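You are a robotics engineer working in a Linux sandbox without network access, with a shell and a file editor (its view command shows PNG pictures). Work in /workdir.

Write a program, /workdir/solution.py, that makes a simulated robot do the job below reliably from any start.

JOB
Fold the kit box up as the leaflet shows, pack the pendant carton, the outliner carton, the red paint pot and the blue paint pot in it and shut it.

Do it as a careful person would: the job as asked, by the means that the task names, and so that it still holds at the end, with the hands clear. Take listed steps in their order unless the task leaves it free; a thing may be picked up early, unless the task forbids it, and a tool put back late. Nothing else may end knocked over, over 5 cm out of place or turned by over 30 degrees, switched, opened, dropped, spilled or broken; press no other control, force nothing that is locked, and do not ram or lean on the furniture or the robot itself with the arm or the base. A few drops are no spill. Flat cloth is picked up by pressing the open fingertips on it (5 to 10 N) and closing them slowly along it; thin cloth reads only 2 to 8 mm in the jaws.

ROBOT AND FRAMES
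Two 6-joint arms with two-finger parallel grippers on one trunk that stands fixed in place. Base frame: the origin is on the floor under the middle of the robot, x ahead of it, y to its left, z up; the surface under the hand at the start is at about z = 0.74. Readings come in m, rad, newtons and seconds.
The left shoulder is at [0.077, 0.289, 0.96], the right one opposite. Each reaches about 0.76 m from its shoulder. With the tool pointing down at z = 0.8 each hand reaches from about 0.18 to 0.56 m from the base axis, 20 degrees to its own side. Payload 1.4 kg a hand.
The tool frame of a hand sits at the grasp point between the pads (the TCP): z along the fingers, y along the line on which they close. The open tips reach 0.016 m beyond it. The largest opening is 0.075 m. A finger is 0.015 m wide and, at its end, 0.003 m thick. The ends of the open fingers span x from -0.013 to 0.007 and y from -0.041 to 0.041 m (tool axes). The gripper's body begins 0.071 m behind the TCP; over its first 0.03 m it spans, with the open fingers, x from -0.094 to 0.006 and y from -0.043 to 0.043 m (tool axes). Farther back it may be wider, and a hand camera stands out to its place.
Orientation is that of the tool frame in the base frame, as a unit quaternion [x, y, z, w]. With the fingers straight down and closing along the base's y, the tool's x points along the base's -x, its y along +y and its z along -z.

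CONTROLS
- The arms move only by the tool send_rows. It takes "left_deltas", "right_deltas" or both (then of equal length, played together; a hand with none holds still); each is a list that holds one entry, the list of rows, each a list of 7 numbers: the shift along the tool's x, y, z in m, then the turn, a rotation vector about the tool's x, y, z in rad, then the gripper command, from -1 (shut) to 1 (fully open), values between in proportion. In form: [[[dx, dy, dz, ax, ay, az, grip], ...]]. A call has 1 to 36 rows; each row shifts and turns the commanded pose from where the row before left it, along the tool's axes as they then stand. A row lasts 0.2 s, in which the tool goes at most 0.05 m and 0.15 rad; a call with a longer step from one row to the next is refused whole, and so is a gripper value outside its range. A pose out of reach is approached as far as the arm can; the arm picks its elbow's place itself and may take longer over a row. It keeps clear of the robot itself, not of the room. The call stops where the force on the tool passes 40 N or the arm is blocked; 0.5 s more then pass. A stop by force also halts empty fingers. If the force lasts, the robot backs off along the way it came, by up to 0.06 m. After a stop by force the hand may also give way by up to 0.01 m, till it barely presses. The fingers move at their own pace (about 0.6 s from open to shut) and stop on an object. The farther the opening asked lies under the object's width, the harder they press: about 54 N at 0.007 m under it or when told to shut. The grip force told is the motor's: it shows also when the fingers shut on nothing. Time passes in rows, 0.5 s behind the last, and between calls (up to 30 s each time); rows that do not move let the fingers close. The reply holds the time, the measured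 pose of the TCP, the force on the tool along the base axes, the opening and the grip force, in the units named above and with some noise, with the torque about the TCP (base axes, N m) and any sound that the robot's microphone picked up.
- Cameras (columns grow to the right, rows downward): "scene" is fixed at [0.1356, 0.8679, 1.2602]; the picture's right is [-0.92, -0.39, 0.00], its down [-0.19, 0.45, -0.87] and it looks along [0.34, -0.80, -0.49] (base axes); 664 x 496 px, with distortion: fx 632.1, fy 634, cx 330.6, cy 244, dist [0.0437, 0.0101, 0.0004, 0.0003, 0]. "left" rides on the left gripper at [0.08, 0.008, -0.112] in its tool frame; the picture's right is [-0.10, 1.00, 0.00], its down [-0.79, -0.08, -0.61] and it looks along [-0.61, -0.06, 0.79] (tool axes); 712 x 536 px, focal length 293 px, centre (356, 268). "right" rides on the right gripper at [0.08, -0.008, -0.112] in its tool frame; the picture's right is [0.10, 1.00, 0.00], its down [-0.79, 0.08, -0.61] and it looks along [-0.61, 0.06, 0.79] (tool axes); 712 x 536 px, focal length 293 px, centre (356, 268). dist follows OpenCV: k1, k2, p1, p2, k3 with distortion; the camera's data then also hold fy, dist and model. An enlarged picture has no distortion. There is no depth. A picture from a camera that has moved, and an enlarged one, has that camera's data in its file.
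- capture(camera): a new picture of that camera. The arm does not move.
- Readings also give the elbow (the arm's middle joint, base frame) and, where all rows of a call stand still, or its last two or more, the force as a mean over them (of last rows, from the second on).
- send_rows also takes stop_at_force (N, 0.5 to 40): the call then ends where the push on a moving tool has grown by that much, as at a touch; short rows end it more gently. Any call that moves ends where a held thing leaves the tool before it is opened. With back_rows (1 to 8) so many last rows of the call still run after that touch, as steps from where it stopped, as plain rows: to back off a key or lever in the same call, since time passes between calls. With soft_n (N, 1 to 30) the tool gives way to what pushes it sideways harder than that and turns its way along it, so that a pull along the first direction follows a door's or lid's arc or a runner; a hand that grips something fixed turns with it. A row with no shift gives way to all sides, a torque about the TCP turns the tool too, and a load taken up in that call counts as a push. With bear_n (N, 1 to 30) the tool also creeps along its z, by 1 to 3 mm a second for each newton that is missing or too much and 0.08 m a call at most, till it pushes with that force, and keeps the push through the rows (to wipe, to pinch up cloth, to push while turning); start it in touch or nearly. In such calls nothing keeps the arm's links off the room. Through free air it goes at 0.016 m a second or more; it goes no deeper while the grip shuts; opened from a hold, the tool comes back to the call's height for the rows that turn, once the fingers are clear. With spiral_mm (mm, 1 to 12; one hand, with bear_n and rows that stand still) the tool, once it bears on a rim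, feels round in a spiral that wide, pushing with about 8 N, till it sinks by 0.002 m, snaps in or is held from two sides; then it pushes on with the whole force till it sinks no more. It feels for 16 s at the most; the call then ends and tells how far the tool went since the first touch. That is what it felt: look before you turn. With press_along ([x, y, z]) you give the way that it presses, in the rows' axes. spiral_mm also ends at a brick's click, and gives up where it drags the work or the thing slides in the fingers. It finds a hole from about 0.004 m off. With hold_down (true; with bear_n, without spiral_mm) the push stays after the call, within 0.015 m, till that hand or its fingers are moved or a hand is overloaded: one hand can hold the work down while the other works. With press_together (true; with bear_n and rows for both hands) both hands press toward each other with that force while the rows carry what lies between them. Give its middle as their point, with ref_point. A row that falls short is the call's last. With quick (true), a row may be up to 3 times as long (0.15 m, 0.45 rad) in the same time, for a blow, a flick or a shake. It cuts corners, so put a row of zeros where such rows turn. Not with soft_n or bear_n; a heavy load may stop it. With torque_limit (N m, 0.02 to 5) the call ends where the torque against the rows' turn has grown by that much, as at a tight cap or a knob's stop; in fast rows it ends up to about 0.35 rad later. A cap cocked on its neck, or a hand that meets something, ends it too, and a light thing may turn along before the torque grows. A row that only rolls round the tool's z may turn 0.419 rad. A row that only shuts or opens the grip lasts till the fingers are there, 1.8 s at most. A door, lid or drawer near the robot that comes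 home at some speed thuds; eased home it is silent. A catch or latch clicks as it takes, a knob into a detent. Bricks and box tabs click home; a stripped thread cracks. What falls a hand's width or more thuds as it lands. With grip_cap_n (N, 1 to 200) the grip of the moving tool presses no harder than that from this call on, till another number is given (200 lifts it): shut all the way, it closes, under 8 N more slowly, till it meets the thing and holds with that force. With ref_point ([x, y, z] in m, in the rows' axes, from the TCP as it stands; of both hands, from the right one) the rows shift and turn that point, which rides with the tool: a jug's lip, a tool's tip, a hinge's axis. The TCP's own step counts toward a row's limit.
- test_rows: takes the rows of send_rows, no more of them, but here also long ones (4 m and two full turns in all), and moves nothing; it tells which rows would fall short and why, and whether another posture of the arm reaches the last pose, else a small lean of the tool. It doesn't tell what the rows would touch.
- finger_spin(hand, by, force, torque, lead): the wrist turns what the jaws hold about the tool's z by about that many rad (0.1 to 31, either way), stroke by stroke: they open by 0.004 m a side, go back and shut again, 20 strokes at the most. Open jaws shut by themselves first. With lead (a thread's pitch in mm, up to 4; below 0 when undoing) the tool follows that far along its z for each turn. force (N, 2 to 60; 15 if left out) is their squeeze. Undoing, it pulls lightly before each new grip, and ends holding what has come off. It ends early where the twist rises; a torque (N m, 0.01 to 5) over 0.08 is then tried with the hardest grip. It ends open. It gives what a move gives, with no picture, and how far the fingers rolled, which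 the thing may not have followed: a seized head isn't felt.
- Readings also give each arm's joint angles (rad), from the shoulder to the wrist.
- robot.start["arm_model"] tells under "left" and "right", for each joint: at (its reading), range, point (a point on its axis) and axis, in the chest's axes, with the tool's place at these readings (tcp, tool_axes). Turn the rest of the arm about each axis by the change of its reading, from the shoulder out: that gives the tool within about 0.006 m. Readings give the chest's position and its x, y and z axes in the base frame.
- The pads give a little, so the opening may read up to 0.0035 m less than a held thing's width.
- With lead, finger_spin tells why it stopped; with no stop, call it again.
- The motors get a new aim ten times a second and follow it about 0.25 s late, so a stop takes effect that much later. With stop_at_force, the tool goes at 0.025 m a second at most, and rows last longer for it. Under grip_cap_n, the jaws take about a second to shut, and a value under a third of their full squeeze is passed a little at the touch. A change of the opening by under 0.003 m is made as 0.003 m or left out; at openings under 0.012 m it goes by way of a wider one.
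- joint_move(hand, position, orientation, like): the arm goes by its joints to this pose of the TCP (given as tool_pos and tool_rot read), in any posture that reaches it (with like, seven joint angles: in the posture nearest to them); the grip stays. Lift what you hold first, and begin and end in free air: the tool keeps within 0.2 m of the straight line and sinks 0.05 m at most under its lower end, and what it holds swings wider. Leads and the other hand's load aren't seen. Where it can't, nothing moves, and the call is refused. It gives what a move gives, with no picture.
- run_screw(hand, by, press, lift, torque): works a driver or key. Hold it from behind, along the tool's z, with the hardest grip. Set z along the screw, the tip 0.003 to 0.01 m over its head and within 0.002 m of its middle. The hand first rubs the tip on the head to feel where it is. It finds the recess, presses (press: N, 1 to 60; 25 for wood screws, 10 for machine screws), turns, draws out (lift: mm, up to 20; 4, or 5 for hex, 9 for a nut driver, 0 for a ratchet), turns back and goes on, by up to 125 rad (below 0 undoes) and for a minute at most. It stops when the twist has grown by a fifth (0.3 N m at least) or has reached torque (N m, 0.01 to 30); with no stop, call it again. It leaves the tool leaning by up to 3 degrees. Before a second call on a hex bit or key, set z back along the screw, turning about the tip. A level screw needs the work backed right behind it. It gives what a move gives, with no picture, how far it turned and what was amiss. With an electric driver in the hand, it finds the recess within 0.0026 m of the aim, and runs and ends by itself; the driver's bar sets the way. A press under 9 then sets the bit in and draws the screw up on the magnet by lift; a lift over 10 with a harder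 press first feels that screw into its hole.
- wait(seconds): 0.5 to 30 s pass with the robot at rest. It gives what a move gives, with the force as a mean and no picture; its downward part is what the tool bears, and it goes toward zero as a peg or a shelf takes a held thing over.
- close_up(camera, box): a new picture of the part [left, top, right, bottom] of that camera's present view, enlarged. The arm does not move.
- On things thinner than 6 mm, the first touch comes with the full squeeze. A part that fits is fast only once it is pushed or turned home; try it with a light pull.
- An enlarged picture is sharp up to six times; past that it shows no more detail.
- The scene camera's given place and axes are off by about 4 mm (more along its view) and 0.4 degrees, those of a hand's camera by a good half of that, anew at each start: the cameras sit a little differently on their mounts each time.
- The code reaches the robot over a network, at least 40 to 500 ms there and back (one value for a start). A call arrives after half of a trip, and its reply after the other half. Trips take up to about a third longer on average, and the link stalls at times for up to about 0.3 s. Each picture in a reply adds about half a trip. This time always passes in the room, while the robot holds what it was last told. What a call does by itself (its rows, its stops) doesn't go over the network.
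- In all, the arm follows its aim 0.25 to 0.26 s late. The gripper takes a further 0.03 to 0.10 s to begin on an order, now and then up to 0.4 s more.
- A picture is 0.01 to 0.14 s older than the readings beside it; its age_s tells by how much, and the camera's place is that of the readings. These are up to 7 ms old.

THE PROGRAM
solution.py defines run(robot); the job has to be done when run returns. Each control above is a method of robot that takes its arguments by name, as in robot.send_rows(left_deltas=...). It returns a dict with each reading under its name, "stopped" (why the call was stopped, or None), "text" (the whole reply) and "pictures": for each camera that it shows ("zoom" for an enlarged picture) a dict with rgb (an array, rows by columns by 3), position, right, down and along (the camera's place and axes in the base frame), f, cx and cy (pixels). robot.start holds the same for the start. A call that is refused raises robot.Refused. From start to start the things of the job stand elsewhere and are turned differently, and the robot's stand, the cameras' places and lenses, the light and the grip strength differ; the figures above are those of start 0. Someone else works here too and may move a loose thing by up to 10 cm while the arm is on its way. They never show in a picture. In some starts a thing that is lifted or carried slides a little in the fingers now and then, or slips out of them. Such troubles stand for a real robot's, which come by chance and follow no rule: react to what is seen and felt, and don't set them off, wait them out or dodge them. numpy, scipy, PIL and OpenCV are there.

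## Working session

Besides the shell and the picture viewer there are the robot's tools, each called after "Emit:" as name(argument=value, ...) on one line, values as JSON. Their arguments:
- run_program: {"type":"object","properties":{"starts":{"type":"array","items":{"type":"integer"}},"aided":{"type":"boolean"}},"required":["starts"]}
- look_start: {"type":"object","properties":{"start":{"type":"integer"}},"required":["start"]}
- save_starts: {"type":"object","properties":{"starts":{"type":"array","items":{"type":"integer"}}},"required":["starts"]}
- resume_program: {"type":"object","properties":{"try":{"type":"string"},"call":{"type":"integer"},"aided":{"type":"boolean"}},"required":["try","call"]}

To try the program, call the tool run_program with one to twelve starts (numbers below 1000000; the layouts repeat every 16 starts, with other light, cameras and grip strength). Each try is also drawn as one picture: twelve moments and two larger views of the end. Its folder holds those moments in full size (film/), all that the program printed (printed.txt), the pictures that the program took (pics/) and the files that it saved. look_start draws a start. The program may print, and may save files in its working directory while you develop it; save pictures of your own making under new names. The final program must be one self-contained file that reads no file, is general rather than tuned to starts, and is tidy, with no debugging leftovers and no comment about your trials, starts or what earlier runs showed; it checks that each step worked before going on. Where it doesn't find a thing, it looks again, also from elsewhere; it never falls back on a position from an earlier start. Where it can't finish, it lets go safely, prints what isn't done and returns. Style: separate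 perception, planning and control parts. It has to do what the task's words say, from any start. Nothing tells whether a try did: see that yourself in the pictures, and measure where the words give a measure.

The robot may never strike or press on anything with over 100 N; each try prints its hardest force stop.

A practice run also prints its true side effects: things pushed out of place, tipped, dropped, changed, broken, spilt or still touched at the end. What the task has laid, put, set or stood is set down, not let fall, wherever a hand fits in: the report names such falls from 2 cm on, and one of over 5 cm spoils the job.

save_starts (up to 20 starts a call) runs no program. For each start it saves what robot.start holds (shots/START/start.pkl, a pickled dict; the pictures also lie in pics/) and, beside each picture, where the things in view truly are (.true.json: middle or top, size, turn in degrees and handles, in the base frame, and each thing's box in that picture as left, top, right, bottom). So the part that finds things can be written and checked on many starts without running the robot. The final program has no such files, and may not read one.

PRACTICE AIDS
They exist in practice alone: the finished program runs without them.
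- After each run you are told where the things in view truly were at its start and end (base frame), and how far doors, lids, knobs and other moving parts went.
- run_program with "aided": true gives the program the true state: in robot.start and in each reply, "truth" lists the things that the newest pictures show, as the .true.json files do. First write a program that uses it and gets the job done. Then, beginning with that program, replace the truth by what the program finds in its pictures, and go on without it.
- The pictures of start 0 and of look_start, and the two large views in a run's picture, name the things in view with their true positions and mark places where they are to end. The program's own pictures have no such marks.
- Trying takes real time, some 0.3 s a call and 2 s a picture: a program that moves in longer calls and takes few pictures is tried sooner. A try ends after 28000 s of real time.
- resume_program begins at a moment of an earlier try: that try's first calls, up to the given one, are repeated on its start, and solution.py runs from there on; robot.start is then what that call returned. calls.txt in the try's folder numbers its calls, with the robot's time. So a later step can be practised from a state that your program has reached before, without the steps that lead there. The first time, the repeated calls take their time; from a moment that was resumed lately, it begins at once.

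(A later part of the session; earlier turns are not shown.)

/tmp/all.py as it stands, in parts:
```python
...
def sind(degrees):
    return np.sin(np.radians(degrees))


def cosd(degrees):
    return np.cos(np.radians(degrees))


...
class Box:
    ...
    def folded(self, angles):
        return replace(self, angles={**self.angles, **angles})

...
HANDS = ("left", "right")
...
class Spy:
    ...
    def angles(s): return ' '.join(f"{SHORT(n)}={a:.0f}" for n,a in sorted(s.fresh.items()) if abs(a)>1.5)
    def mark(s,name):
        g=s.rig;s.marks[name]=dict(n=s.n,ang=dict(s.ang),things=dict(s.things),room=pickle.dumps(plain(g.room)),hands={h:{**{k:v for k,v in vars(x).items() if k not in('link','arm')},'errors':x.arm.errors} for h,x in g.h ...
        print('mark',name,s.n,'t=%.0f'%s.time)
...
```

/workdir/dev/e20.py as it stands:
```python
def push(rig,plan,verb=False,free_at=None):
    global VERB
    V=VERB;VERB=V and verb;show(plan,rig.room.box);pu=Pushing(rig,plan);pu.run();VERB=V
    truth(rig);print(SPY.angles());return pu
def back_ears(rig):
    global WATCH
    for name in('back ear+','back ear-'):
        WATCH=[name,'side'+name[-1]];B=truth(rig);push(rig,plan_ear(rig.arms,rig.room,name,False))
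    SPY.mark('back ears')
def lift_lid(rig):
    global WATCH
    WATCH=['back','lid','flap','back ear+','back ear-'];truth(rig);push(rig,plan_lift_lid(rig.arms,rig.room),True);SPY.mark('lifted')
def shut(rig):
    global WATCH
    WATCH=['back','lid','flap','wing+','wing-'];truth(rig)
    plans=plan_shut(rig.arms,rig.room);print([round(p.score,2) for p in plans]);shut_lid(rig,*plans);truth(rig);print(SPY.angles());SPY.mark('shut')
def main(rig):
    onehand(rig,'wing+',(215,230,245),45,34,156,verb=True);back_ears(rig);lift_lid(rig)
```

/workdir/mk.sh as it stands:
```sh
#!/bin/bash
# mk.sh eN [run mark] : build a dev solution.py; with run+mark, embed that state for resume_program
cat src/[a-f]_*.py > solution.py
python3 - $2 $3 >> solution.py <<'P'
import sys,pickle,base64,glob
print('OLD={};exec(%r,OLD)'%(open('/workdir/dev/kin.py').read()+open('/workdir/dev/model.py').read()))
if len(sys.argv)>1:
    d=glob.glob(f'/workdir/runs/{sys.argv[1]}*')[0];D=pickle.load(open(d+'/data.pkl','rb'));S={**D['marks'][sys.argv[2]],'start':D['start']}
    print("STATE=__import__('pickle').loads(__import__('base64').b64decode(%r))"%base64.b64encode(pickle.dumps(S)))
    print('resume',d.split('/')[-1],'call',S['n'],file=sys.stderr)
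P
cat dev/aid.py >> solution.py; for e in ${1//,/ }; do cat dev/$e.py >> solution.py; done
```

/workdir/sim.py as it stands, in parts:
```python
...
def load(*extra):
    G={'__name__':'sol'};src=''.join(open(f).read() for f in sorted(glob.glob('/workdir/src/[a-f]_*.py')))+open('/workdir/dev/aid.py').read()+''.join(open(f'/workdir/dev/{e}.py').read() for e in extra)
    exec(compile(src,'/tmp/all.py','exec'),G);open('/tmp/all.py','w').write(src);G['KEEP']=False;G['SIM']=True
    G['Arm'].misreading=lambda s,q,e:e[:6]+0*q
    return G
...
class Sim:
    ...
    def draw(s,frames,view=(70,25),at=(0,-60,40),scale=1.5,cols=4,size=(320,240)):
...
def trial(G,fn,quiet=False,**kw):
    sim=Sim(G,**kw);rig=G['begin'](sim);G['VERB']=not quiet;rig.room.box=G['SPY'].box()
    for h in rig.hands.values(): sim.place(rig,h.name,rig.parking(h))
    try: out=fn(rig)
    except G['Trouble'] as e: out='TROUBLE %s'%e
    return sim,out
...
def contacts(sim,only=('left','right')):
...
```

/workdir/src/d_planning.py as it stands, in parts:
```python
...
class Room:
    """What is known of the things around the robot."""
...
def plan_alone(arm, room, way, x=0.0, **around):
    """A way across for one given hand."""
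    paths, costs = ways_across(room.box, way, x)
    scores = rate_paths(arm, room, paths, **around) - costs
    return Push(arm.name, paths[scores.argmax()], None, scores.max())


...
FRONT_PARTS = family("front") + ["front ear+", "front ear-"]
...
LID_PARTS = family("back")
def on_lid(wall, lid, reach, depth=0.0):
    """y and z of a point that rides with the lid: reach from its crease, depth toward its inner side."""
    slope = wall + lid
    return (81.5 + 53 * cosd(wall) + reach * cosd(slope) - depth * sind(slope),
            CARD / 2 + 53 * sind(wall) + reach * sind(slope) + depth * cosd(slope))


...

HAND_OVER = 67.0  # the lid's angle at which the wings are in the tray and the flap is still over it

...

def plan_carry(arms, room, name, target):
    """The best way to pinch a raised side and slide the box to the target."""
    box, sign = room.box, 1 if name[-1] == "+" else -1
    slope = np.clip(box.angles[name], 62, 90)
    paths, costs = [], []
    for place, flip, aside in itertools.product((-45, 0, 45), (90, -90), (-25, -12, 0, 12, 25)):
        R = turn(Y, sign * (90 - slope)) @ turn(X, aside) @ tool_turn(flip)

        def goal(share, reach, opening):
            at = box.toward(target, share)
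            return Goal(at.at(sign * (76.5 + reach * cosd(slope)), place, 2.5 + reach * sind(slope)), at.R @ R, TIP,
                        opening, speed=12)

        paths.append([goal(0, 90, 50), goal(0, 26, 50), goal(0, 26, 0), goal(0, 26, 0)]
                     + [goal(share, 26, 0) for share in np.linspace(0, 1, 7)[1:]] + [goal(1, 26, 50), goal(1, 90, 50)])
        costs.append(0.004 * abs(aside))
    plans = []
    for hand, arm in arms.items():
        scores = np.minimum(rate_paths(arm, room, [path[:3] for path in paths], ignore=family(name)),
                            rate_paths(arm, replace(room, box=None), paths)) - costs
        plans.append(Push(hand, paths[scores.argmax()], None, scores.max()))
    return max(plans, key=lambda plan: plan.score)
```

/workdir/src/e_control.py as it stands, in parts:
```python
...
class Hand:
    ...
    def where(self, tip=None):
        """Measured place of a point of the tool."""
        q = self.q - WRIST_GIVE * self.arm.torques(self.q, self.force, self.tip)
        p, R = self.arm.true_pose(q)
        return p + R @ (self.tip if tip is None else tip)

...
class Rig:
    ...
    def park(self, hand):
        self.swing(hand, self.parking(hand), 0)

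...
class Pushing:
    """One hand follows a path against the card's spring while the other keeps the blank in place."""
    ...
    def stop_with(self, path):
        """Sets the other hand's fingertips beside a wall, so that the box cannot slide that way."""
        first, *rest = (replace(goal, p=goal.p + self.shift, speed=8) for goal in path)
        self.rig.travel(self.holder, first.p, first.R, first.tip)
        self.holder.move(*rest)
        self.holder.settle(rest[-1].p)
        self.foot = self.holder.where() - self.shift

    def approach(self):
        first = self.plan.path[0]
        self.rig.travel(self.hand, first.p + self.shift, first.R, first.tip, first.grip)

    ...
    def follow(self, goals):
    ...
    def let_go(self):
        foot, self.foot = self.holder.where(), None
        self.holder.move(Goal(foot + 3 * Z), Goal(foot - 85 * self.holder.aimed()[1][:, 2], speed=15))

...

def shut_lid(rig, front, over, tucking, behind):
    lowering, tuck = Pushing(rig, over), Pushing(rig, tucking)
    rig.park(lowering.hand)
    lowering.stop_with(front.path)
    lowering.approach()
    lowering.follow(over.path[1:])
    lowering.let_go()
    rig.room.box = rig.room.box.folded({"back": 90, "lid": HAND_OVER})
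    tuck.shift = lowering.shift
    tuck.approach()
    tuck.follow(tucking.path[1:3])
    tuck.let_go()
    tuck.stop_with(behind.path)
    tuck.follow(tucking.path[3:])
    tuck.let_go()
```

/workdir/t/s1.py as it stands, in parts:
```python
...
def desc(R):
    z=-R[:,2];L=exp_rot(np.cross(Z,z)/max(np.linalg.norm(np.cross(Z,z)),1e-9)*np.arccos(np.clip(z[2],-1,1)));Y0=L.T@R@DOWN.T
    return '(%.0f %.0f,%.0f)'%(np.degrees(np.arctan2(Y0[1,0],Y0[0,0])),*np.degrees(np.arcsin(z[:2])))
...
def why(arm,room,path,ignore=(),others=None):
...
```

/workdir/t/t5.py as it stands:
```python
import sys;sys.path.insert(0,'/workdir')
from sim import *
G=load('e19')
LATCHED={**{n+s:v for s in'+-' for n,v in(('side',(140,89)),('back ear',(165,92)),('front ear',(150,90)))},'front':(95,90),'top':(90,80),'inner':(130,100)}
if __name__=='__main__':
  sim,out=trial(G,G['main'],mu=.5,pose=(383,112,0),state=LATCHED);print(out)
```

```bash
cd /workdir; cat > t/t8.py <<'E'
import sys;sys.path.insert(0,'/workdir')
from t5 import LATCHED
from sim import *
G=load('e19','e20')
wp=G['watch_push']
def w2(pu,goal):
    wp(pu,goal);print('      ',contacts(G['SPY'].r),'w%.0f'%pu.hand.opening)
G['watch_push']=w2
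def main(rig):
    G['shut'](rig)
sim,out=trial(G,main,mu=.5,pose=(365,10,0),load=.1,state=LATCHED|{'wing+':(175,97),'wing-':(175,97),'flap':(128,70),'back':(85,40)});print(out)
sim.draw(sim.film[6:],view=(180,8),at=(0,0,90),scale=1.,cols=5,size=(300,230))
E
python3 t/t8.py
```

```text
[np.float64(0.62), np.float64(0.69), np.float64(1.0), np.float64(1.0)]
  [ 20 256  72] e [0 0 0] F [0 0 0] sl [0 0] [0 0] back=32 lid=-0 flap=67 w+=94 w-=94
       f0>front F[ 0.   0.7 -0.5]@[ -4 -83  42] w-0
  [ 20 226 117] e [ 2 -3  8] F [ 0 -1 -1] sl [1 0] [0 0] back=43 lid=2 flap=66 w+=94 w-=94
       f0>front F[ 0.   0.5 -0.4]@[ -4 -83  42] w-0
  [ 20 164 163] e [ 2 -1  1] F [ 0 -1 -1] sl [1 0] [1 0] back=62 lid=5 flap=66 w+=93 w-=93
       f0>front F[ 0.   0.4 -0.3]@[  9 -83  42] f0>lid F[ 0.  -0.3  0.5]@[ 27 159 163] w-0
  [ 20 123 163] e [3 0 0] F [ 0 -1 -1] sl [1 0] [0 0] back=73 lid=6 flap=66 w+=93 w-=93
       f0>front F[ 0.2  0.6 -0. ]@[  9 -83  42] f0>lid F[ 0.  -0.6 -0.3]@[ 29 119 163] w-0
  [ 20  86 150] e [ 2  1 -3] F [ 0 -1 -1] sl [1 0] [0 0] back=85 lid=8 flap=66 w+=93 w-=93
       f0>front F[ 0.3  0.9 -0.2]@[  3 -83  42] f0>lid F[-0.  -0.8 -0.6]@[ 28  84 146] w-0
  [ 20  57 136] e [ 2 -3  1] F [ 0 -1 -2] sl [1 0] [0 0] back=90 lid=21 flap=66 w+=93 w-=93
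       f0>front F[ 0.1  1.1 -0.7]@[  3 -83  41] f0>lid F[ 0.1 -1.4 -0.5]@[ 28  51 136] w-0
  [ 20  39 131] e [ 2  0 -2] F [ 0 -1 -2] sl [1 0] [0 0] back=90 lid=32 flap=65 w+=92 w-=92
       f0>front F[ 0.2  1.2 -0.5]@[  3 -83  41] f0>lid F[ 0.  -0.9 -1.3]@[ 28  36 128] w-0
  [ 20  25 124] e [ 2  1 -3] F [ 0 -1 -1] sl [1 0] [1 0] back=90 lid=41 flap=65 w+=92 w-=92
       f0>front F[ 0.3  1.3 -0.5]@[  3 -83  41] f0>lid F[ 0.  -0.8 -1.1]@[ 28  24 120] w-0
  [ 20  14 116] e [ 2  3 -4] F [ 0 -1 -1] sl [1 0] [1 0] back=90 lid=50 flap=65 w+=92 w-=92
       f0>front F[ 0.1  1.1 -0.7]@[  2 -83  41] f0>lid F[-0.1 -1.5 -0.4]@[ 28  14 111] w-0
  [ 20   4 105] e [ 1  3 -3] F [ 0 -1 -1] sl [1 0] [1 0] back=90 lid=59 flap=65 w+=92 w-=92
       f0>front F[ 0.2  1.4 -0.5]@[  9 -83  41] f0>lid F[ 0.1 -0.7 -0.9]@[ 28   4 101] w-0
  [20 -4 93] e [ 1  2 -2] F [ 0 -1 -1] sl [1 0] [1 0] back=90 lid=67 flap=65 w+=92 w-=92
       f0>front F[ 0.2  1.8 -1. ]@[  9 -83  41] f1>lid F[ 0.1 -0.7 -1.1]@[27  1 87] w0
  [-15 -34 114] e [ 1 -1  1] F [0 0 0] sl [1 0] [ 2 -4] back=90 lid=67 flap=65 w+=91 w-=91
       f1>lid F[ 0.1  0.  -1.4]@[27  1 88] w72
  [-15 -38 104] e [ 0 -1  0] F [ 0  0 -1] sl [1 0] [ 2 -4] back=90 lid=68 flap=65 w+=91 w-=91
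       f1>lid F[ 0.1  0.1 -0.4]@[28  2 87] f0>lid F[ 0.   0.2 -0.8]@[-22 -35 102] w68
  [-15 -38 104] e [ 3 17 23] F [ 0  2 -9] sl [1 0] [ -2 -15] back=87 lid=54 flap=104 w+=90 w-=90
       f0>lid F[  0.5  -5.7 -10.8]@[ -4  -4 128] f1>flap F[0.6 5.5 7. ]@[-17 -53 112] w49
  [-15 -38 104] e [ 4 25 30] F [  1   0 -11] sl [1 0] [  0 -20] back=85 lid=47 flap=131 w+=90 w-=90
       f0>lid F[ -3.9  -7.7 -32.8]@[ -7   3 145] f1>flap F[ 3.5  6.4 26.9]@[ -4 -24 123] w34
  [-15 -43  89] e [  2  -8 -11] F [ 0  1 -5] sl [1 0] [ -3 -25] back=90 lid=77 flap=136 w+=90 w-=90
       f0>lid F[ 0.3 -5.7 -5.2]@[-16 -23  78] f1>flap F[-0.2  3.9  3.9]@[ -5 -57  67] w34
  [-15 -46  76] e [ 1 -9 -9] F [ 0  1 -5] sl [1 0] [ -4 -27] back=90 lid=83 flap=130 w+=90 w-=90
       f0>lid F[-0.4 -2.1 -9.7]@[-16 -26  66] f1>flap F[-0.   3.5  6.3]@[-17 -65  58] w37
  [-15 -46  76] e [ 0 -9 -8] F [ 0 -1 -3] sl [1 0] [ -5 -45] back=90 lid=82 flap=106 w+=90 w-=90
       f1>inner F[-0.3 -3.7  0.5]@[ -7 -74  55] f0>lid F[ 0.1  1.  -4.3]@[-10  -9  67] f1>flap F[-0.1  1.9  1.7]@[-10 -69  50] w62
  [-15 -47  63] e [ 1 -4  4] F [ 0  0 -9] sl [1 0] [ -4 -52] back=90 lid=84 flap=103 w+=90 w-=90
       f1>inner F[ 0.5 -7.6  1.1]@[ -9 -74  55] f0>lid F[  0.   -0.8 -13.2]@[-4 -1 63] f1>flap F[-0.5 10.2  5.7]@[ -6 -72  61] w70
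  [-15 -47  51] e [ 3  2 20] F [  0   0 -21] sl [1 0] [ -3 -51] back=90 lid=85 flap=102 w+=90 w-=90
       f1>inner F[  0.2 -13.1  -0.2]@[ -2 -74  55] f0>lid F[ -0.1  -2.7 -29.5]@[-3 -1 62] f1>flap F[ 0.3 22.2 13.6]@[ -7 -72  62] w71
  [-15 -47 116] e [ 2 -4  0] F [ 0  0 -1] sl [1 0] [ -5 -55] back=88 lid=61 flap=76 w+=90 w-=90
       f1>flap F[-0.1  0.3 -0.3]@[ -1 -67 116] w70
back=88 be+=90 be-=90 flap=76 front=89 fe+=90 fe-=90 inner=103 lid=60 s+=89 s-=89 top=74 w+=90 w-=90
mark shut 55 t=50
None
```

```bash
cd /workdir; cp -r src bak/src_$(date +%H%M); python3 - <<'E'
import re
s=open('src/d_planning.py').read()
a=s.index('HAND_OVER = 67.0');b=s.index('def plan_carry')
new='''AJAR = 64.0  # the lid's angle at which the wings are in the tray and the flap is still over it


@dataclass
class Shutting:
    """The rear hand pushes the lid over while the fore hand stops the box. Then the rear hand stops the box
    with one finger and lowers the lid with the other, while the fore hand tucks the flap in."""
    stop: Push
    over: Push
    tuck: Push
    lower: Push
    press: Push

    @property
    def score(self):
        return min(part.score for part in (self.stop, self.over, self.tuck, self.lower, self.press))


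def plan_shut(arms, room):
    box = room.box
    rear, fore = (arms[name] for name in (HANDS if box.R[1, 1] > 0 else HANDS[::-1]))
    wall, lid, flap = (box.angles[name] for name in ("back", "lid", "flap"))

    def push(wall, lid, reach, force, off=0.0):
        slope = wall + lid
        depth, lean = np.interp(slope, (110, 155), (-4.5, -2)), np.interp(slope, (50, 100, 155, 180), (38, 32, 35, 22))
        return (*on_lid(wall, lid, reach, depth - off), lean, np.interp(slope, (40, 70), (45, 69)), -1,
                -force * sind(slope), force * cosd(slope), 0)

    y, z, *rest = start = push(wall, lid, 132, 0, 28)
    way = [(y + 35, z + 50, *rest), start, push(wall + 6, lid + 3, 132, 1)]
    way += [push(angle, max(lid, 6), reach, 1) for angle, reach in ((60, 128), (73, 105), (86, 78)) if angle > wall + 10]
    way += [push(91, angle, 58, 3) for angle in (15, 28, 40, 49, 57, AJAR) if angle > lid]
    lowering = [push(90, angle, 58, 3.5) for angle in (68, 72, 76, 80, 85)]
    whole = plan_alone(rear, room, way + lowering, 20, ignore=LID_PARTS)

    def tuck(lid, flap, force, off=0.0):
        depth = 29 * sind(flap) - (3 + off) * -cosd(flap)
        reach = 153.5 + 29 * cosd(flap) + (3 + off) * sind(flap)
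        slope = 90 + lid + flap
        return (*on_lid(90, lid, reach, 29 * sind(flap) - (3 + off) * cosd(flap)), -35, 0, 0,
                -force * sind(slope), force * cosd(slope), 0)

    ajar = replace(room, box=box.folded({"back": 90, "lid": AJAR}))
    touched = LID_PARTS + FRONT_PARTS
    tucking = [(-135, 60, -35, 0, 0, 0, 0, 0), (-135, 115, -35, 0, 0, 0, 0, 0), tuck(AJAR, flap, 0, 14), tuck(AJAR, flap + 5, 0.5),
               tuck(AJAR, 97, 1.5), tuck(AJAR, 116, 3)]
    tucking += [tuck(angle, 182 - angle, 3) for angle in (67, 71, 74, 77)] + [(-100, 95, -35, 0, 0, 0, 0, 0)]
    stop = [(y, z, -35, 0, 0, 0, 0, 0) for y, z in ((-120, 75), (-100, 40), (-86, 40))]
    press = [(-60, 105, -15, 0, 0, 0, 0, 0), (-55, 66, -15, 0, 0, 0, -2, 0), (-55, 55, -15, 0, 0, 0, -7, 18), (-60, 110, -15, 0, 0, 0, 0, 0)]
    front = plan_alone(fore, ajar, stop + tucking + press, ignore=touched)
    split = len(stop), len(stop) + len(tucking)
    return Shutting(replace(front, path=front.path[:split[0]]), replace(whole, path=whole.path[:len(way)]),
                    replace(front, path=front.path[split[0]:split[1]]), replace(whole, path=whole.path[len(way):]),
                    replace(front, path=front.path[split[1]:]))


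'''
open('src/d_planning.py','w').write(s[:a]+new+s[b:])
s=open('src/e_control.py').read()
a=s.index('def shut_lid')
s=s[:a]+'''def shut_lid(rig, plan):
    rear, fore = Pushing(rig, plan.over), Pushing(rig, plan.tuck)
    rig.park(rear.hand)
    rear.stop_with(plan.stop.path)
    rear.approach()
    rear.follow(plan.over.path[1:])
    fore.shift, rear.foot = rear.shift, None
    *folding, away = plan.tuck.path
    steps = len(plan.lower.path) - 1
    fore.follow(folding[:-steps])
    for lower, tuck in zip(plan.lower.path, folding[-steps:]):
        rear.follow([lower])
        fore.follow([tuck])
    rear.follow(plan.lower.path[-1:])
    fore.follow([away] + plan.press.path)
    fore.let_go()
'''
open('src/e_control.py','w').write(s)
s=open('dev/e20.py').read()
s=s.replace("plans=plan_shut(rig.arms,rig.room);print([round(p.score,2) for p in plans]);shut_lid(rig,*plans)","plan=plan_shut(rig.arms,rig.room);print('%.2f %.2f'%(plan.over.score,plan.tuck.score));shut_lid(rig,plan)")
open('dev/e20.py','w').write(s)
E
python3 t/t8.py
```

```text
-0.30 1.00
  [ 20 256  71] e [-1  0  0] F [0 0 0] sl [0 0] [0 0] back=32 lid=-0 flap=67 w+=94 w-=94
       f0>front F[ 0.   0.7 -0.4]@[ -4 -83  42] w45
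  [ 20 226 117] e [-1 -3  7] F [0 0 0] sl [1 0] [0 0] back=43 lid=2 flap=66 w+=94 w-=94
       f0>front F[-0.   0.7 -0.5]@[ -4 -83  42] f0>lid F[-0.  -0.3 -0.1]@[ 52 231 142] w45
  [ 20 164 163] e [ 2 -1  3] F [ 0 -1 -1] sl [1 0] [1 0] back=62 lid=5 flap=66 w+=93 w-=93
       f0>front F[ 0.   0.3 -0.1]@[  9 -83  42] f0>lid F[ 0.  -0.3  0.5]@[ 27 160 165] w66
  [ 20 121 154] e [ 2  1 -1] F [ 0 -1  0] sl [1 0] [1 0] back=73 lid=6 flap=66 w+=93 w-=93
       f0>front F[ 0.1  0.9 -0.6]@[  9 -83  42] f0>lid F[-0.1 -0.6  0.3]@[ 28 119 153] w69
  [ 20  87 132] e [ 1  1 -4] F [ 0 -1 -1] sl [1 0] [0 0] back=85 lid=7 flap=66 w+=93 w-=93
       f0>front F[ 0.1  0.9 -0.4]@[  2 -83  42] f0>lid F[-0.1 -1.   0. ]@[ 27  85 128] w69
  [ 20  69 111] e [ 2 -2  1] F [ 0 -2 -1] sl [1 0] [1 0] back=90 lid=17 flap=66 w+=93 w-=93
       f0>front F[ 0.3  1.7 -0.8]@[  9 -83  41] f0>lid F[-0.1 -1.9 -2.4]@[ 28  64 112] w69
  [ 20  56 107] e [ 2 -3  0] F [ 0 -2 -2] sl [1 0] [ 1 -1] back=90 lid=31 flap=66 w+=92 w-=92
       f0>front F[ 0.3  1.8 -0.8]@[  9 -83  41] f0>lid F[-0.1 -1.4 -2.1]@[ 28  51 106] w69
  [ 20  45 100] e [ 2 -2 -1] F [ 0 -1 -2] sl [ 1 -1] [ 1 -1] back=90 lid=42 flap=65 w+=92 w-=92
       f0>front F[ 0.3  0.9 -0.3]@[  9 -83  41] f0>lid F[-0.1 -1.4 -0.7]@[28 41 99] w69
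  [20 38 94] e [ 2 -1 -2] F [ 0  0 -2] sl [ 2 -1] [ 1 -1] back=90 lid=51 flap=65 w+=92 w-=92
       f0>front F[ 0.2  1.9 -0.8]@[  9 -83  41] f0>lid F[-0.3 -0.4 -2.2]@[28 35 92] w69
  [20 33 87] e [ 2  0 -2] F [ 0  0 -2] sl [ 2 -1] [ 1 -1] back=90 lid=59 flap=65 w+=92 w-=92
       f0>front F[ 0.2  1.6 -0.5]@[  9 -83  41] f0>lid F[-0.3 -0.  -2.4]@[28 33 83] w69
  [20 29 81] e [ 2  0 -2] F [ 0  0 -2] sl [ 2 -1] [ 1 -1] back=90 lid=67 flap=65 w+=92 w-=92
       f0>front F[ 0.1  1.3 -0.3]@[  9 -83  41] f0>lid F[-0.3 -0.  -2.2]@[28 29 77] w69
  [   0 -135   60] e [ 3 -1  1] F [0 0 0] sl [ 2 -1] [ 1 -2] back=90 lid=67 flap=65 w+=92 w-=92
       f0>lid F[-0.3  0.3 -2.3]@[27 30 77] w0
  [   0 -135  115] e [ 3 -1  2] F [0 0 0] sl [ 2 -1] [ 1 -2] back=90 lid=67 flap=65 w+=92 w-=92
       f0>lid F[-0.4  0.4 -2.4]@[27 30 77] w0
  [  0 -89 115] e [2 0 3] F [ 0  0 -1] sl [ 2 -1] [ 1 -3] back=89 lid=67 flap=65 w+=92 w-=92
       f0>lid F[-0.4  0.4 -2.4]@[27 31 77] w-0
  [  0 -78 103] e [1 0 0] F [ 0  0 -1] sl [ 2 -1] [ 1 -3] back=89 lid=68 flap=65 w+=91 w-=91
       f0>lid F[-0.4  0.2 -2.3]@[27 31 76] w-0
  [  0 -69  95] e [ 1 -5 -1] F [ 0  3 -1] sl [ 2 -1] [ 0 -1] back=89 lid=70 flap=80 w+=91 w-=91
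       f0>lid F[-0.4 -1.3 -1.8]@[27 30 75] f0>flap F[ 0.1  2.6 -0.7]@[  8 -71  94] w-0
  [  0 -59  93] e [-1 -5 -2] F [ 1  5 -1] sl [ 2 -1] [-1  2] back=89 lid=70 flap=105 w+=91 w-=91
       f0>lid F[-0.4 -3.1 -3.7]@[27 29 75] f0>flap F[ 0.4  4.9 -0.3]@[  8 -64  90] w-0
  [20 28 78] e [2 4 0] F [ 0 -2 -4] sl [ 2 -1] [0 6] back=89 lid=70 flap=103 w+=91 w-=91
       f0>lid F[ 0.5 -2.2 -3.5]@[27 28 75] f0>flap F[ 0.8  3.3 -0. ]@[  9 -65  91] w69
  [  0 -62  85] e [0 1 1] F [1 4 0] sl [ 2 -1] [1 8] back=89 lid=72 flap=102 w+=91 w-=91
       f0>lid F[-0.2 -1.7 -2.6]@[27 26 74] f0>flap F[ 0.5  3.2 -0.3]@[  9 -67  87] w-0
  [20 27 74] e [3 6 1] F [ 0 -4 -5] sl [ 2 -1] [1 8] back=90 lid=72 flap=101 w+=91 w-=91
       f0>lid F[ 0.1 -3.6 -4.3]@[27 26 73] f0>flap F[0.3 3.2 0.7]@[  9 -68  85] w69
  [  0 -66  75] e [0 2 2] F [1 3 0] sl [ 2 -1] [1 8] back=90 lid=75 flap=99 w+=91 w-=91
       f0>lid F[-0.5 -2.2 -2.9]@[27 25 70] f0>flap F[0.4 3.1 0. ]@[  9 -69  78] w-0
  [20 26 70] e [3 4 2] F [ 0 -4 -5] sl [ 2 -1] [1 8] back=90 lid=75 flap=98 w+=91 w-=91
       f0>lid F[-0.1 -3.9 -4.6]@[27 23 70] f0>flap F[0.1 3.4 0.9]@[  9 -70  76] w69
  [  0 -68  68] e [0 2 2] F [1 3 0] sl [ 2 -1] [1 8] back=90 lid=78 flap=98 w+=91 w-=91
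       f1>back F[-0.3 -1.  -0.5]@[24 83 35] f0>lid F[-0.3 -1.8 -3.3]@[27 22 68] f0>flap F[0.5 2.8 0.2]@[  9 -71  70] w-0
  [20 25 67] e [3 3 3] F [ 0 -4 -6] sl [ 2 -1] [1 7] back=90 lid=78 flap=98 w+=91 w-=91
       f1>back F[-0.  -1.1 -0.1]@[24 83 36] f0>lid F[-0.1 -2.9 -5.2]@[27 21 67] f0>flap F[0.3 2.9 1. ]@[  9 -71  69] w69
  [  0 -70  60] e [1 3 3] F [1 3 0] sl [ 2 -1] [1 7] back=90 lid=80 flap=98 w+=91 w-=91
       f1>back F[-0.3 -2.4 -1.7]@[24 83 34] f0>lid F[-0.4 -0.6 -3.3]@[27 21 65] f0>flap F[0.7 2.3 0.1]@[  9 -72  63] w-0
  [20 24 62] e [3 1 4] F [ 0 -5 -6] sl [ 2 -1] [1 7] back=90 lid=81 flap=98 w+=91 w-=91
       f1>back F[-0.1 -1.2 -0.3]@[24 83 34] f0>lid F[-0.2 -2.9 -5.9]@[27 20 63] f0>flap F[0.2 2.5 1.4]@[  9 -72  61] w69
  [   0 -100   95] e [3 2 4] F [ 0  0 -1] sl [ 2 -1] [1 3] back=90 lid=85 flap=96 w+=90 w-=90
       f1>back F[-0.2 -2.  -1.4]@[23 83 31] f0>lid F[-0.5  0.3 -3. ]@[27 20 59] w-0
  [  0 -60 105] e [3 1 2] F [ 0  0 -1] sl [ 2 -1] [1 2] back=90 lid=86 flap=95 w+=90 w-=90
       f1>back F[-0.  -1.4  1. ]@[23 83 30] f0>lid F[ 0.1  0.8 -1.3]@[27 20 59] w0
  [  0 -55  66] e [-1 -5 -5] F [ 0  0 -1] sl [ 2 -1] [1 2] back=90 lid=88 flap=93 w+=90 w-=90
       f0>lid F[-0.4 -0.8 -2.6]@[27 20 56] f1>lid F[ 0.   0.1 -0.2]@[  9 -65  59] w0
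  [  0 -55  55] e [-1 -5 -6] F [ 0  0 -4] sl [ 2 -1] [1 2] back=90 lid=93 flap=88 w+=90 w-=90
       f1>lid F[-1.5 -0.8 -8.5]@[  9 -65  47] w-0
  [  0 -60 110] e [ 5 -1  3] F [0 1 0] sl [ 2 -1] [1 1] back=90 lid=92 flap=88 w+=90 w-=90
       f0>lid F[-0.5 -0.6 -2.7]@[26 20 51] w0
back=90 be+=90 be-=90 flap=88 front=90 fe+=90 fe-=90 inner=103 lid=92 s+=90 s-=90 top=76 w+=90 w-=90
mark shut 69 t=48
None
```

```bash
cd /workdir; python3 - <<'E'
s=open('src/d_planning.py').read()
s=s.replace('''        depth = 29 * sind(flap) - (3 + off) * -cosd(flap)
''','')
s=s.replace('''    def push(wall, lid, reach, force, off=0.0):
        slope = wall + lid
        depth,''','''    def push(wall, lid, reach, force, off=0.0, stopping=0.0):
        slope = wall + lid
        depth,''').replace('''                -force * sind(slope), force * cosd(slope), 0)

    y, z, *rest = start = push''','''                -force * sind(slope) - stopping, force * cosd(slope), 0)

    y, z, *rest = start = push''').replace('''lowering = [push(90, angle, 58, 3.5) for angle in (68, 72, 76, 80, 85)]
    whole = plan_alone(rear, room, way + lowering, 20, ignore=LID_PARTS)''','''lowering = [push(90, angle, 58, 3.5, 0, stopping) for angle, stopping in zip((AJAR, 67, 71, 75, 79, 85), (2, 3, 3, 3, 3, 2))]
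    whole = plan_alone(rear, room, way + lowering, 20, ignore=LID_PARTS + ["back ear+", "back ear-"])''').replace("np.interp(slope, (40, 70), (45, 69))","np.interp(slope, (40, 70), (45, 67))")
open('src/d_planning.py','w').write(s)
s=open('src/e_control.py').read()
s=s.replace('''        rear.follow([lower])
        fore.follow([tuck])
''','''        rear.follow([lower])
        fore.shift = (rear.hand.where() - lower.p) * (1, 1, 0)
        fore.follow([tuck])
''')
open('src/e_control.py','w').write(s)
E
cat > /tmp/w.py <<'E'
import sys;sys.path.insert(0,'/workdir/t')
from s1 import *
from t5 import LATCHED
ang={k:v[1] for k,v in LATCHED.items()}|{'wing+':93,'wing-':93,'flap':70,'back':38}
for pose in [(365,10,0),(380,20,0),(380,40,0),(400,20,0),(350,20,0),(380,20,15),(380,20,-15)]:
    room=Room(box(*pose,ang));p=plan_shut(A,room);print(pose,'%.2f %.2f'%(p.over.score,p.tuck.score),desc(p.over.path[0].R),why(A['left'],room,p.over.path+p.lower.path,LID_PARTS+['back ear+','back ear-']))
E
python3 /tmp/w.py; python3 t/t8.py | tail -38
```

```text
(365, 10, 0) 0.49 1.00 (-3 10,37) side#69:7 . . . . . . . . . . . . . . . . .
(380, 20, 0) -0.39 1.00 (-3 10,37) q4:0.05 . . . . . . . . . . . . . . . . .
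(380, 40, 0) -0.08 1.00 (-3 10,37) q4:-0.00 . . . . . . . . . . . . . . . . .
(400, 20, 0) -0.16 1.00 (-3 10,37) q4:-0.02 . . . . . . . . . . . . . . . . .
(350, 20, 0) -0.48 1.00 (-3 10,37) side#69:-5 . . . . . . . . . . . . . . . . .
(380, 20, 15) -0.29 1.00 (25 -36,24) side#69:-1 beam#68:4 . . . . . . . . . . . . . . . .
(380, 20, -15) 0.64 1.00 (-12 -1,39) . . . . . . . . . . . . . . . . . .
       f0>lid F[-0.1 -0.7 -0.9]@[27 31 76] w0
  [  0 -69  95] e [ 1 -5 -1] F [ 0  3 -1] sl [ 2 -1] [ 0 -1] back=89 lid=70 flap=80 w+=91 w-=91
       f0>lid F[-0.4 -1.3 -1.8]@[27 30 75] f0>flap F[ 0.1  2.6 -0.7]@[  8 -71  94] w-0
  [20 30 82] e [ 0 -1 -4] F [ 0 -1 -1] sl [ 2 -1] [0 0] back=89 lid=70 flap=80 w+=91 w-=91
       f0>lid F[-0.3 -0.9 -1. ]@[27 29 75] f0>flap F[ 0.2  2.1 -0.8]@[  8 -71  94] w67
  [  0 -59  93] e [ 0 -4  0] F [ 0  5 -1] sl [ 0 -1] [0 4] back=89 lid=70 flap=101 w+=91 w-=91
       f1>back F[-0.2 -1.3 -0.3]@[25 84 38] f0>lid F[-0.3 -1.5 -1.6]@[27 28 76] f0>flap F[ 0.3  4.4 -1.1]@[  8 -65  93] w-0
  [20 29 79] e [ 1  3 -1] F [ 0 -4 -3] sl [ 2 -1] [0 4] back=89 lid=70 flap=101 w+=91 w-=91
       f1>back F[-0.1 -1.3 -0.3]@[26 84 39] f0>lid F[ 0.5 -2.7 -2.4]@[27 27 76] f0>flap F[ 0.   4.7 -0.7]@[  9 -65  92] w67
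  [  0 -62  85] e [0 0 1] F [ 0  5 -1] sl [1 3] [0 6] back=89 lid=72 flap=108 w+=91 w-=91
       f1>back F[ 0.2 -3.1 -1.6]@[26 83 38] f0>lid F[-0.3 -0.3 -0.7]@[27 27 74] f0>flap F[ 0.3  4.9 -1.7]@[  9 -65  87] w-0
  [20 27 75] e [2 4 1] F [ 0 -5 -3] sl [ 2 -1] [0 6] back=89 lid=72 flap=108 w+=91 w-=91
       f1>back F[ 0.1 -2.5 -0.2]@[26 83 38] f0>lid F[ 0.3 -2.3 -2.9]@[27 26 73] f0>flap F[-0.1  5.1 -0.4]@[  9 -65  84] w67
  [  0 -66  75] e [1 3 2] F [ 1  5 -1] sl [2 4] [0 6] back=90 lid=75 flap=110 w+=91 w-=91
       f1>back F[ 0.  -3.6 -1.8]@[26 83 37] f0>lid F[-0.4 -0.1 -0.6]@[27 25 71] f0>flap F[ 0.4  4.9 -1.5]@[  9 -66  77] w-0
  [20 26 71] e [2 4 1] F [ 0 -6 -3] sl [ 2 -1] [0 6] back=90 lid=76 flap=110 w+=91 w-=91
       f1>back F[ 0.2 -2.7  0.2]@[25 83 37] f0>lid F[ 0.3 -2.7 -3.3]@[28 25 70] f0>flap F[0.1 4.6 0.2]@[  9 -66  74] w67
  [  0 -68  68] e [1 5 2] F [ 1  5 -1] sl [2 4] [0 6] back=90 lid=77 flap=110 w+=91 w-=91
       f1>back F[ 0.2 -4.3 -2.3]@[25 83 36] f0>lid F[-0.3 -0.  -0.8]@[28 24 68] f0>flap F[ 0.4  4.8 -1.1]@[  9 -67  70] w-0
  [20 25 68] e [2 3 2] F [ 0 -7 -4] sl [ 2 -1] [0 6] back=90 lid=78 flap=110 w+=91 w-=91
       f1>back F[-0.1 -3.4 -1. ]@[25 83 36] f0>lid F[ 0.3 -2.5 -3.6]@[28 24 67] f0>flap F[-0.   4.7  0.4]@[  9 -67  67] w67
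  [  0 -70  60] e [1 5 3] F [ 1  5 -1] sl [2 3] [0 6] back=90 lid=79 flap=110 w+=91 w-=91
       f1>back F[ 0.  -4.6 -2.7]@[25 83 35] f0>lid F[-0.3 -0.2 -1.3]@[28 23 65] f0>flap F[ 0.5  4.2 -0.6]@[  9 -68  63] w-0
  [20 24 62] e [3 2 5] F [ 0 -6 -5] sl [ 2 -1] [0 5] back=90 lid=81 flap=110 w+=91 w-=91
       f1>back F[-0.4 -2.6 -1.3]@[25 83 35] f0>lid F[ 0.3 -2.9 -4.9]@[28 22 64] f0>flap F[-0.   4.1  1.2]@[  9 -68  58] w67
  [   0 -100   95] e [4 6 3] F [ 0  0 -1] sl [2 3] [ 1 -3] back=90 lid=81 flap=97 w+=90 w-=90
       f1>back F[-0.1 -2.2 -1.5]@[25 83 34] f0>lid F[-0.1  0.  -3.3]@[28 22 64] w-0
  [  0 -60 105] e [4 5 2] F [ 0  0 -1] sl [2 3] [ 1 -4] back=90 lid=81 flap=97 w+=90 w-=90
       f1>back F[-0.1 -1.9 -1.3]@[25 83 34] f0>lid F[-0.3 -0.1 -3.4]@[28 23 63] w0
  [  0 -55  66] e [ 0 -2 -3] F [ 0  1 -2] sl [2 3] [ 2 -5] back=90 lid=87 flap=94 w+=90 w-=90
       f1>back F[-0.  -1.2 -0.8]@[25 83 28] f0>lid F[-0.2  0.2 -0.4]@[28 22 57] f1>lid F[-0.1  0.7 -1.2]@[  9 -55  61] w0
  [  0 -55  55] e [ 0 -2 -5] F [ 0  1 -5] sl [2 3] [ 1 -5] back=90 lid=93 flap=88 w+=90 w-=90
       f1>lid F[-1.4 -1.  -7.9]@[  9 -55  47] w0
  [  0 -60 110] e [6 3 3] F [0 1 0] sl [2 3] [ 1 -6] back=90 lid=92 flap=88 w+=90 w-=90
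        w0
back=90 be+=90 be-=90 flap=88 front=90 fe+=90 fe-=90 inner=103 lid=92 s+=90 s-=90 top=76 w+=90 w-=90
mark shut 71 t=49
None
```

```bash
cd /workdir; python3 - <<'E'
s=open('src/d_planning.py').read()
s=s.replace('''    y, z, *rest = start = push(wall, lid, 132, 0, 28)
    way = [(y + 35, z + 50, *rest), start,''','''    y, z, _, *rest = start = push(wall, lid, 132, 0, 28)
    way = [(y + 28, z + 25, 30, *rest), start,''')
open('src/d_planning.py','w').write(s)
s=open('dev/e20.py').read()
s=s.replace("back_ears(rig);lift_lid(rig)","SPY.mark('wing+');back_ears(rig);lift_lid(rig);shut(rig)")
open('dev/e20.py','w').write(s)
E
python3 /tmp/w.py; ./mk.sh e19,e20 040 flap
```

```text
(365, 10, 0) 1.00 1.00 (0 -0,30) . . . . . . . . . . . . . . . . . .
(380, 20, 0) 1.00 1.00 (0 -0,30) . . . . . . . . . . . . . . . . . .
(380, 40, 0) 0.04 1.00 (-3 10,29) side#69:1 . . . . . . . . . . . . . . . . .
(400, 20, 0) 1.00 1.00 (0 -0,30) . . . . . . . . . . . . . . . . . .
(350, 20, 0) 1.00 1.00 (0 -0,30) . . . . . . . . . . . . . . . . . .
(380, 20, 15) 0.89 1.00 (18 -17,26) . . . . . . . . . . . . . . . . . .
(380, 20, -15) 0.94 1.00 (-12 -2,31) . . . . . . . . . . . . . . . . . .resume 040_start9 call 577
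```

Emit:
resume_program(try="040_start9", call=577, aided=true)

```text
start 9: the program ran to its end; ended at 1358 s after 223 calls; force stops 0; side effects: none; picture: runs/041_start9/film.png
truly, at the start (base frame, m): kit box middle [0.352, 0.036, 0.741], turned 2.0 degrees; pendant carton middle [0.513, -0.124, 0.75], turned -108.0 degrees; kit box inside top [0.352, 0.038, 0.743], turned 2.0 degrees; outliner carton middle [0.46, -0.248, 0.75], turned 120.0 degrees; red paint pot middle [0.482, -0.34, 0.752], turned 46.0 degrees; blue paint pot middle [0.301, -0.224, 0.752], turned -71.0 degrees; kit box left side middle [0.249, 0.033, 0.741], turned to -0.0 degrees (shut 90.0, open 0.0); kit box left front ear middle [0.252, -0.075, 0.741], turned to -0.0 degrees (shut 90.0, open 0.0); kit box front wall middle [0.355, -0.072, 0.741], turned to -0.0 degrees (shut 90.0, open 0.0); kit box left back ear middle [0.246, 0.14, 0.741], turned to 0.0 degrees (shut 90.0, open 0.0); kit box back wall middle [0.348, 0.144, 0.741], turned to -0.0 degrees (shut 90.0, open 0.0); kit box wall top middle [0.356, -0.102, 0.741], turned to -0.0 degrees (shut 90.0, open 0.0); kit box inner wall middle [0.357, -0.132, 0.741], turned to -0.0 degrees (shut 90.0, open 0.0); kit box right side middle [0.455, 0.039, 0.741], turned to -0.0 degrees (shut 90.0, open 0.0); kit box right front ear middle [0.458, -0.068, 0.741], turned to -0.0 degrees (shut 90.0, open 0.0); kit box right back ear middle [0.451, 0.147, 0.741], turned to 0.0 degrees (shut 90.0, open 0.0)
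truly, at the end (base frame, m): kit box middle [0.326, -0.09, 0.741], turned -5.0 degrees; pendant carton middle [0.513, -0.124, 0.75], turned -108.0 degrees; kit box inside top [0.326, -0.088, 0.743], turned -5.0 degrees; outliner carton middle [0.46, -0.248, 0.75], turned 120.0 degrees; red paint pot middle [0.482, -0.34, 0.752], turned 46.0 degrees; blue paint pot middle [0.301, -0.224, 0.752], turned -71.0 degrees; kit box lid middle [0.336, 0.024, 0.84], turned to 75.4 degrees (shut 90.0, open 0.0); kit box wall top middle [0.319, -0.168, 0.795], turned to 76.4 degrees (shut 90.0, open 0.0); kit box lid flap middle [0.333, -0.007, 0.93], turned to 34.1 degrees (shut 90.0, open 0.0); kit box right lid wing middle [0.426, 0.009, 0.842], turned to 17.9 degrees (shut 90.0, open 0.0); kit box inner wall middle [0.32, -0.164, 0.77], turned to 102.6 degrees (shut 90.0, open 0.0); kit box left lid wing middle [0.264, 0.009, 0.839], turned to 93.3 degrees (shut 90.0, open 0.0); kit box front wall middle [0.319, -0.171, 0.768], turned to 89.6 degrees (shut 90.0, open 0.0); kit box left front ear middle [0.272, -0.163, 0.769], turned to 89.9 degrees (shut 90.0, open 0.0); kit box left side middle [0.249, -0.083, 0.768], turned to 88.5 degrees (shut 90.0, open 0.0); kit box back wall middle [0.335, 0.016, 0.753], turned to 26.2 degrees (shut 90.0, open 0.0)
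truly, parts that move: kit box left side turns from 90 (shut) to 0 (open) degrees: -0 at the start, -0 to 88.8 on the way, 88.5 at the end; kit box left front ear turns from 90 (shut) to 0 (open) degrees: -0 at the start, -0 to 90.1 on the way, 89.9 at the end; kit box front wall turns from 90 (shut) to 0 (open) degrees: -0 at the start, -0 to 89.7 on the way, 89.6 at the end; kit box left back ear turns from 90 (shut) to 0 (open) degrees: 0 at the start, 0 to 168 on the way, 168 at the end; kit box back wall turns from 90 (shut) to 0 (open) degrees: -0 at the start, -0.9 to 54.1 on the way, 26.2 at the end; kit box wall top turns from 90 (shut) to 0 (open) degrees: -0 at the start, -0 to 79.2 on the way, 76.4 at the end; kit box inner wall turns from 90 (shut) to 0 (open) degrees: -0 at the start, -0 to 102.6 on the way, 102.6 at the end; kit box right side turns from 90 (shut) to 0 (open) degrees: -0 at the start, -0 to 90.1 on the way, 90.1 at the end
] back=42 lid=98 flap=60 w+=56 w-=114
  [20 38 94] e [-4 -2 -1] F [ 1  0 -4] sl [-1 -2] [ 1 -2] back=42 lid=103 flap=60 w+=48 w-=113
  [20 33 87] e [-4  3  3] F [ 1 -2 -5] sl [-1 -2] [ 1 -2] back=40 lid=106 flap=60 w+=43 w-=112
  [20 29 81] e [-4  7  3] F [ 2 -5 -6] sl [-1 -2] [ 1 -2] back=35 lid=112 flap=60 w+=35 w-=112
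  [   0 -135   60] e [-2 -3 -3] F [0 0 1] sl [-1 -2] [  2 -13] back=30 lid=116 w+=34 w-=111
  [   0 -135  115] e [-1 -3 -2] F [ 0  1 -1] sl [-1 -2] [  2 -13] back=30 lid=116 flap=60 w+=33 w-=111
  [  0 -90 119] e [-2 -1 -1] F [ 0 -1  1] sl [-1 -2] [  2 -14] back=30 lid=116 flap=60 w+=33 w-=111
  [  0 -81 106] e [-1 -1  1] F [ 0 -1  0] sl [-1 -2] [  2 -14] back=29 lid=116 flap=60 w+=33 w-=111
  [  0 -69  95] e [1 1 1] F [0 0 0] sl [-1 -2] [  2 -14] back=29 lid=117 flap=60 w+=32 w-=110
  [20 30 82] e [-2 -1  0] F [ 1 -4 -5] sl [-1 -2] [  3 -15] back=29 lid=117 flap=60 w+=32 w-=110
  [  0 -59  93] e [1 4 4] F [0 0 1] sl [-2 -1] [  3 -15] back=29 lid=117 flap=60 w+=32 w-=110
  [20 29 79] e [ 2 -8  2] F [ 1 -3 -5] sl [-1 -2] [  6 -25] back=28 lid=117 flap=62 w+=33 w-=109
  [  0 -62  85] e [ 6 -3  4] F [-1  0  0] sl [ 2 -8] [  6 -25] back=28 lid=118 flap=64 w+=32 w-=109
  [20 27 75] e [ 3 -8  5] F [ 1 -2 -6] sl [-1 -2] [  6 -26] back=28 lid=118 flap=64 w+=30 w-=109
  [  0 -66  75] e [-1 -5  2] F [ 0 -1 -1] sl [ 3 -8] [  6 -26] back=28 lid=118 flap=61 w+=30 w-=109
  [20 26 71] e [ 3 -9  7] F [ 1 -1 -7] sl [-1 -2] [  6 -28] back=28 lid=119 flap=61 w+=25 w-=108
  [  0 -68  68] e [ 2 -6  2] F [-1 -1 -1] sl [ 3 -9] [  6 -28] back=28 lid=119 flap=61 w+=23 w-=107
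  [20 25 68] e [ 3 -9 10] F [ 1 -1 -9] sl [-1 -2] [  6 -28] back=28 lid=119 flap=61 w+=18 w-=107
  [  0 -70  60] e [ 2 -9  0] F [-1  0 -2] sl [ 3 -9] [  6 -28] back=28 lid=120 flap=61 w+=15 w-=106
  [20 24 62] e [ 3 -9 14] F [  1  -1 -11] sl [-1 -2] [  6 -28] back=28 lid=120 flap=61 w+=11 w-=106
  [   0 -100   95] e [  0 -11  -2] F [ 0 -1 -1] sl [ 3 -9] [  6 -28] back=29 lid=120 flap=61 w+=8 w-=105
  [  0 -60 105] e [ 1 -9  0] F [ 0 -1  1] sl [ 3 -9] [  6 -28] back=29 lid=120 flap=61 w+=7 w-=105
  [  0 -55  66] e [  2 -14  -3] F [0 0 0] sl [ 3 -9] [  6 -28] back=29 lid=121 flap=68 w+=5 w-=105
  [  0 -55  55] e [  0 -17 -13] F [ 0 -1  1] sl [ 3 -9] [  6 -28] back=29 lid=121 flap=65 w+=-1 w-=104
  [  0 -60 110] e [  5 -17  -2] F [-1  1  1] sl [ 3 -9] [  7 -28] back=29 lid=121 flap=9 w+=-0 w-=104
back=26 flap=34 front=90 fe-=90 inner=103 lid=76 s+=90 s-=88 top=76 w+=18 w-=93
mark shut 800 t=1358
```

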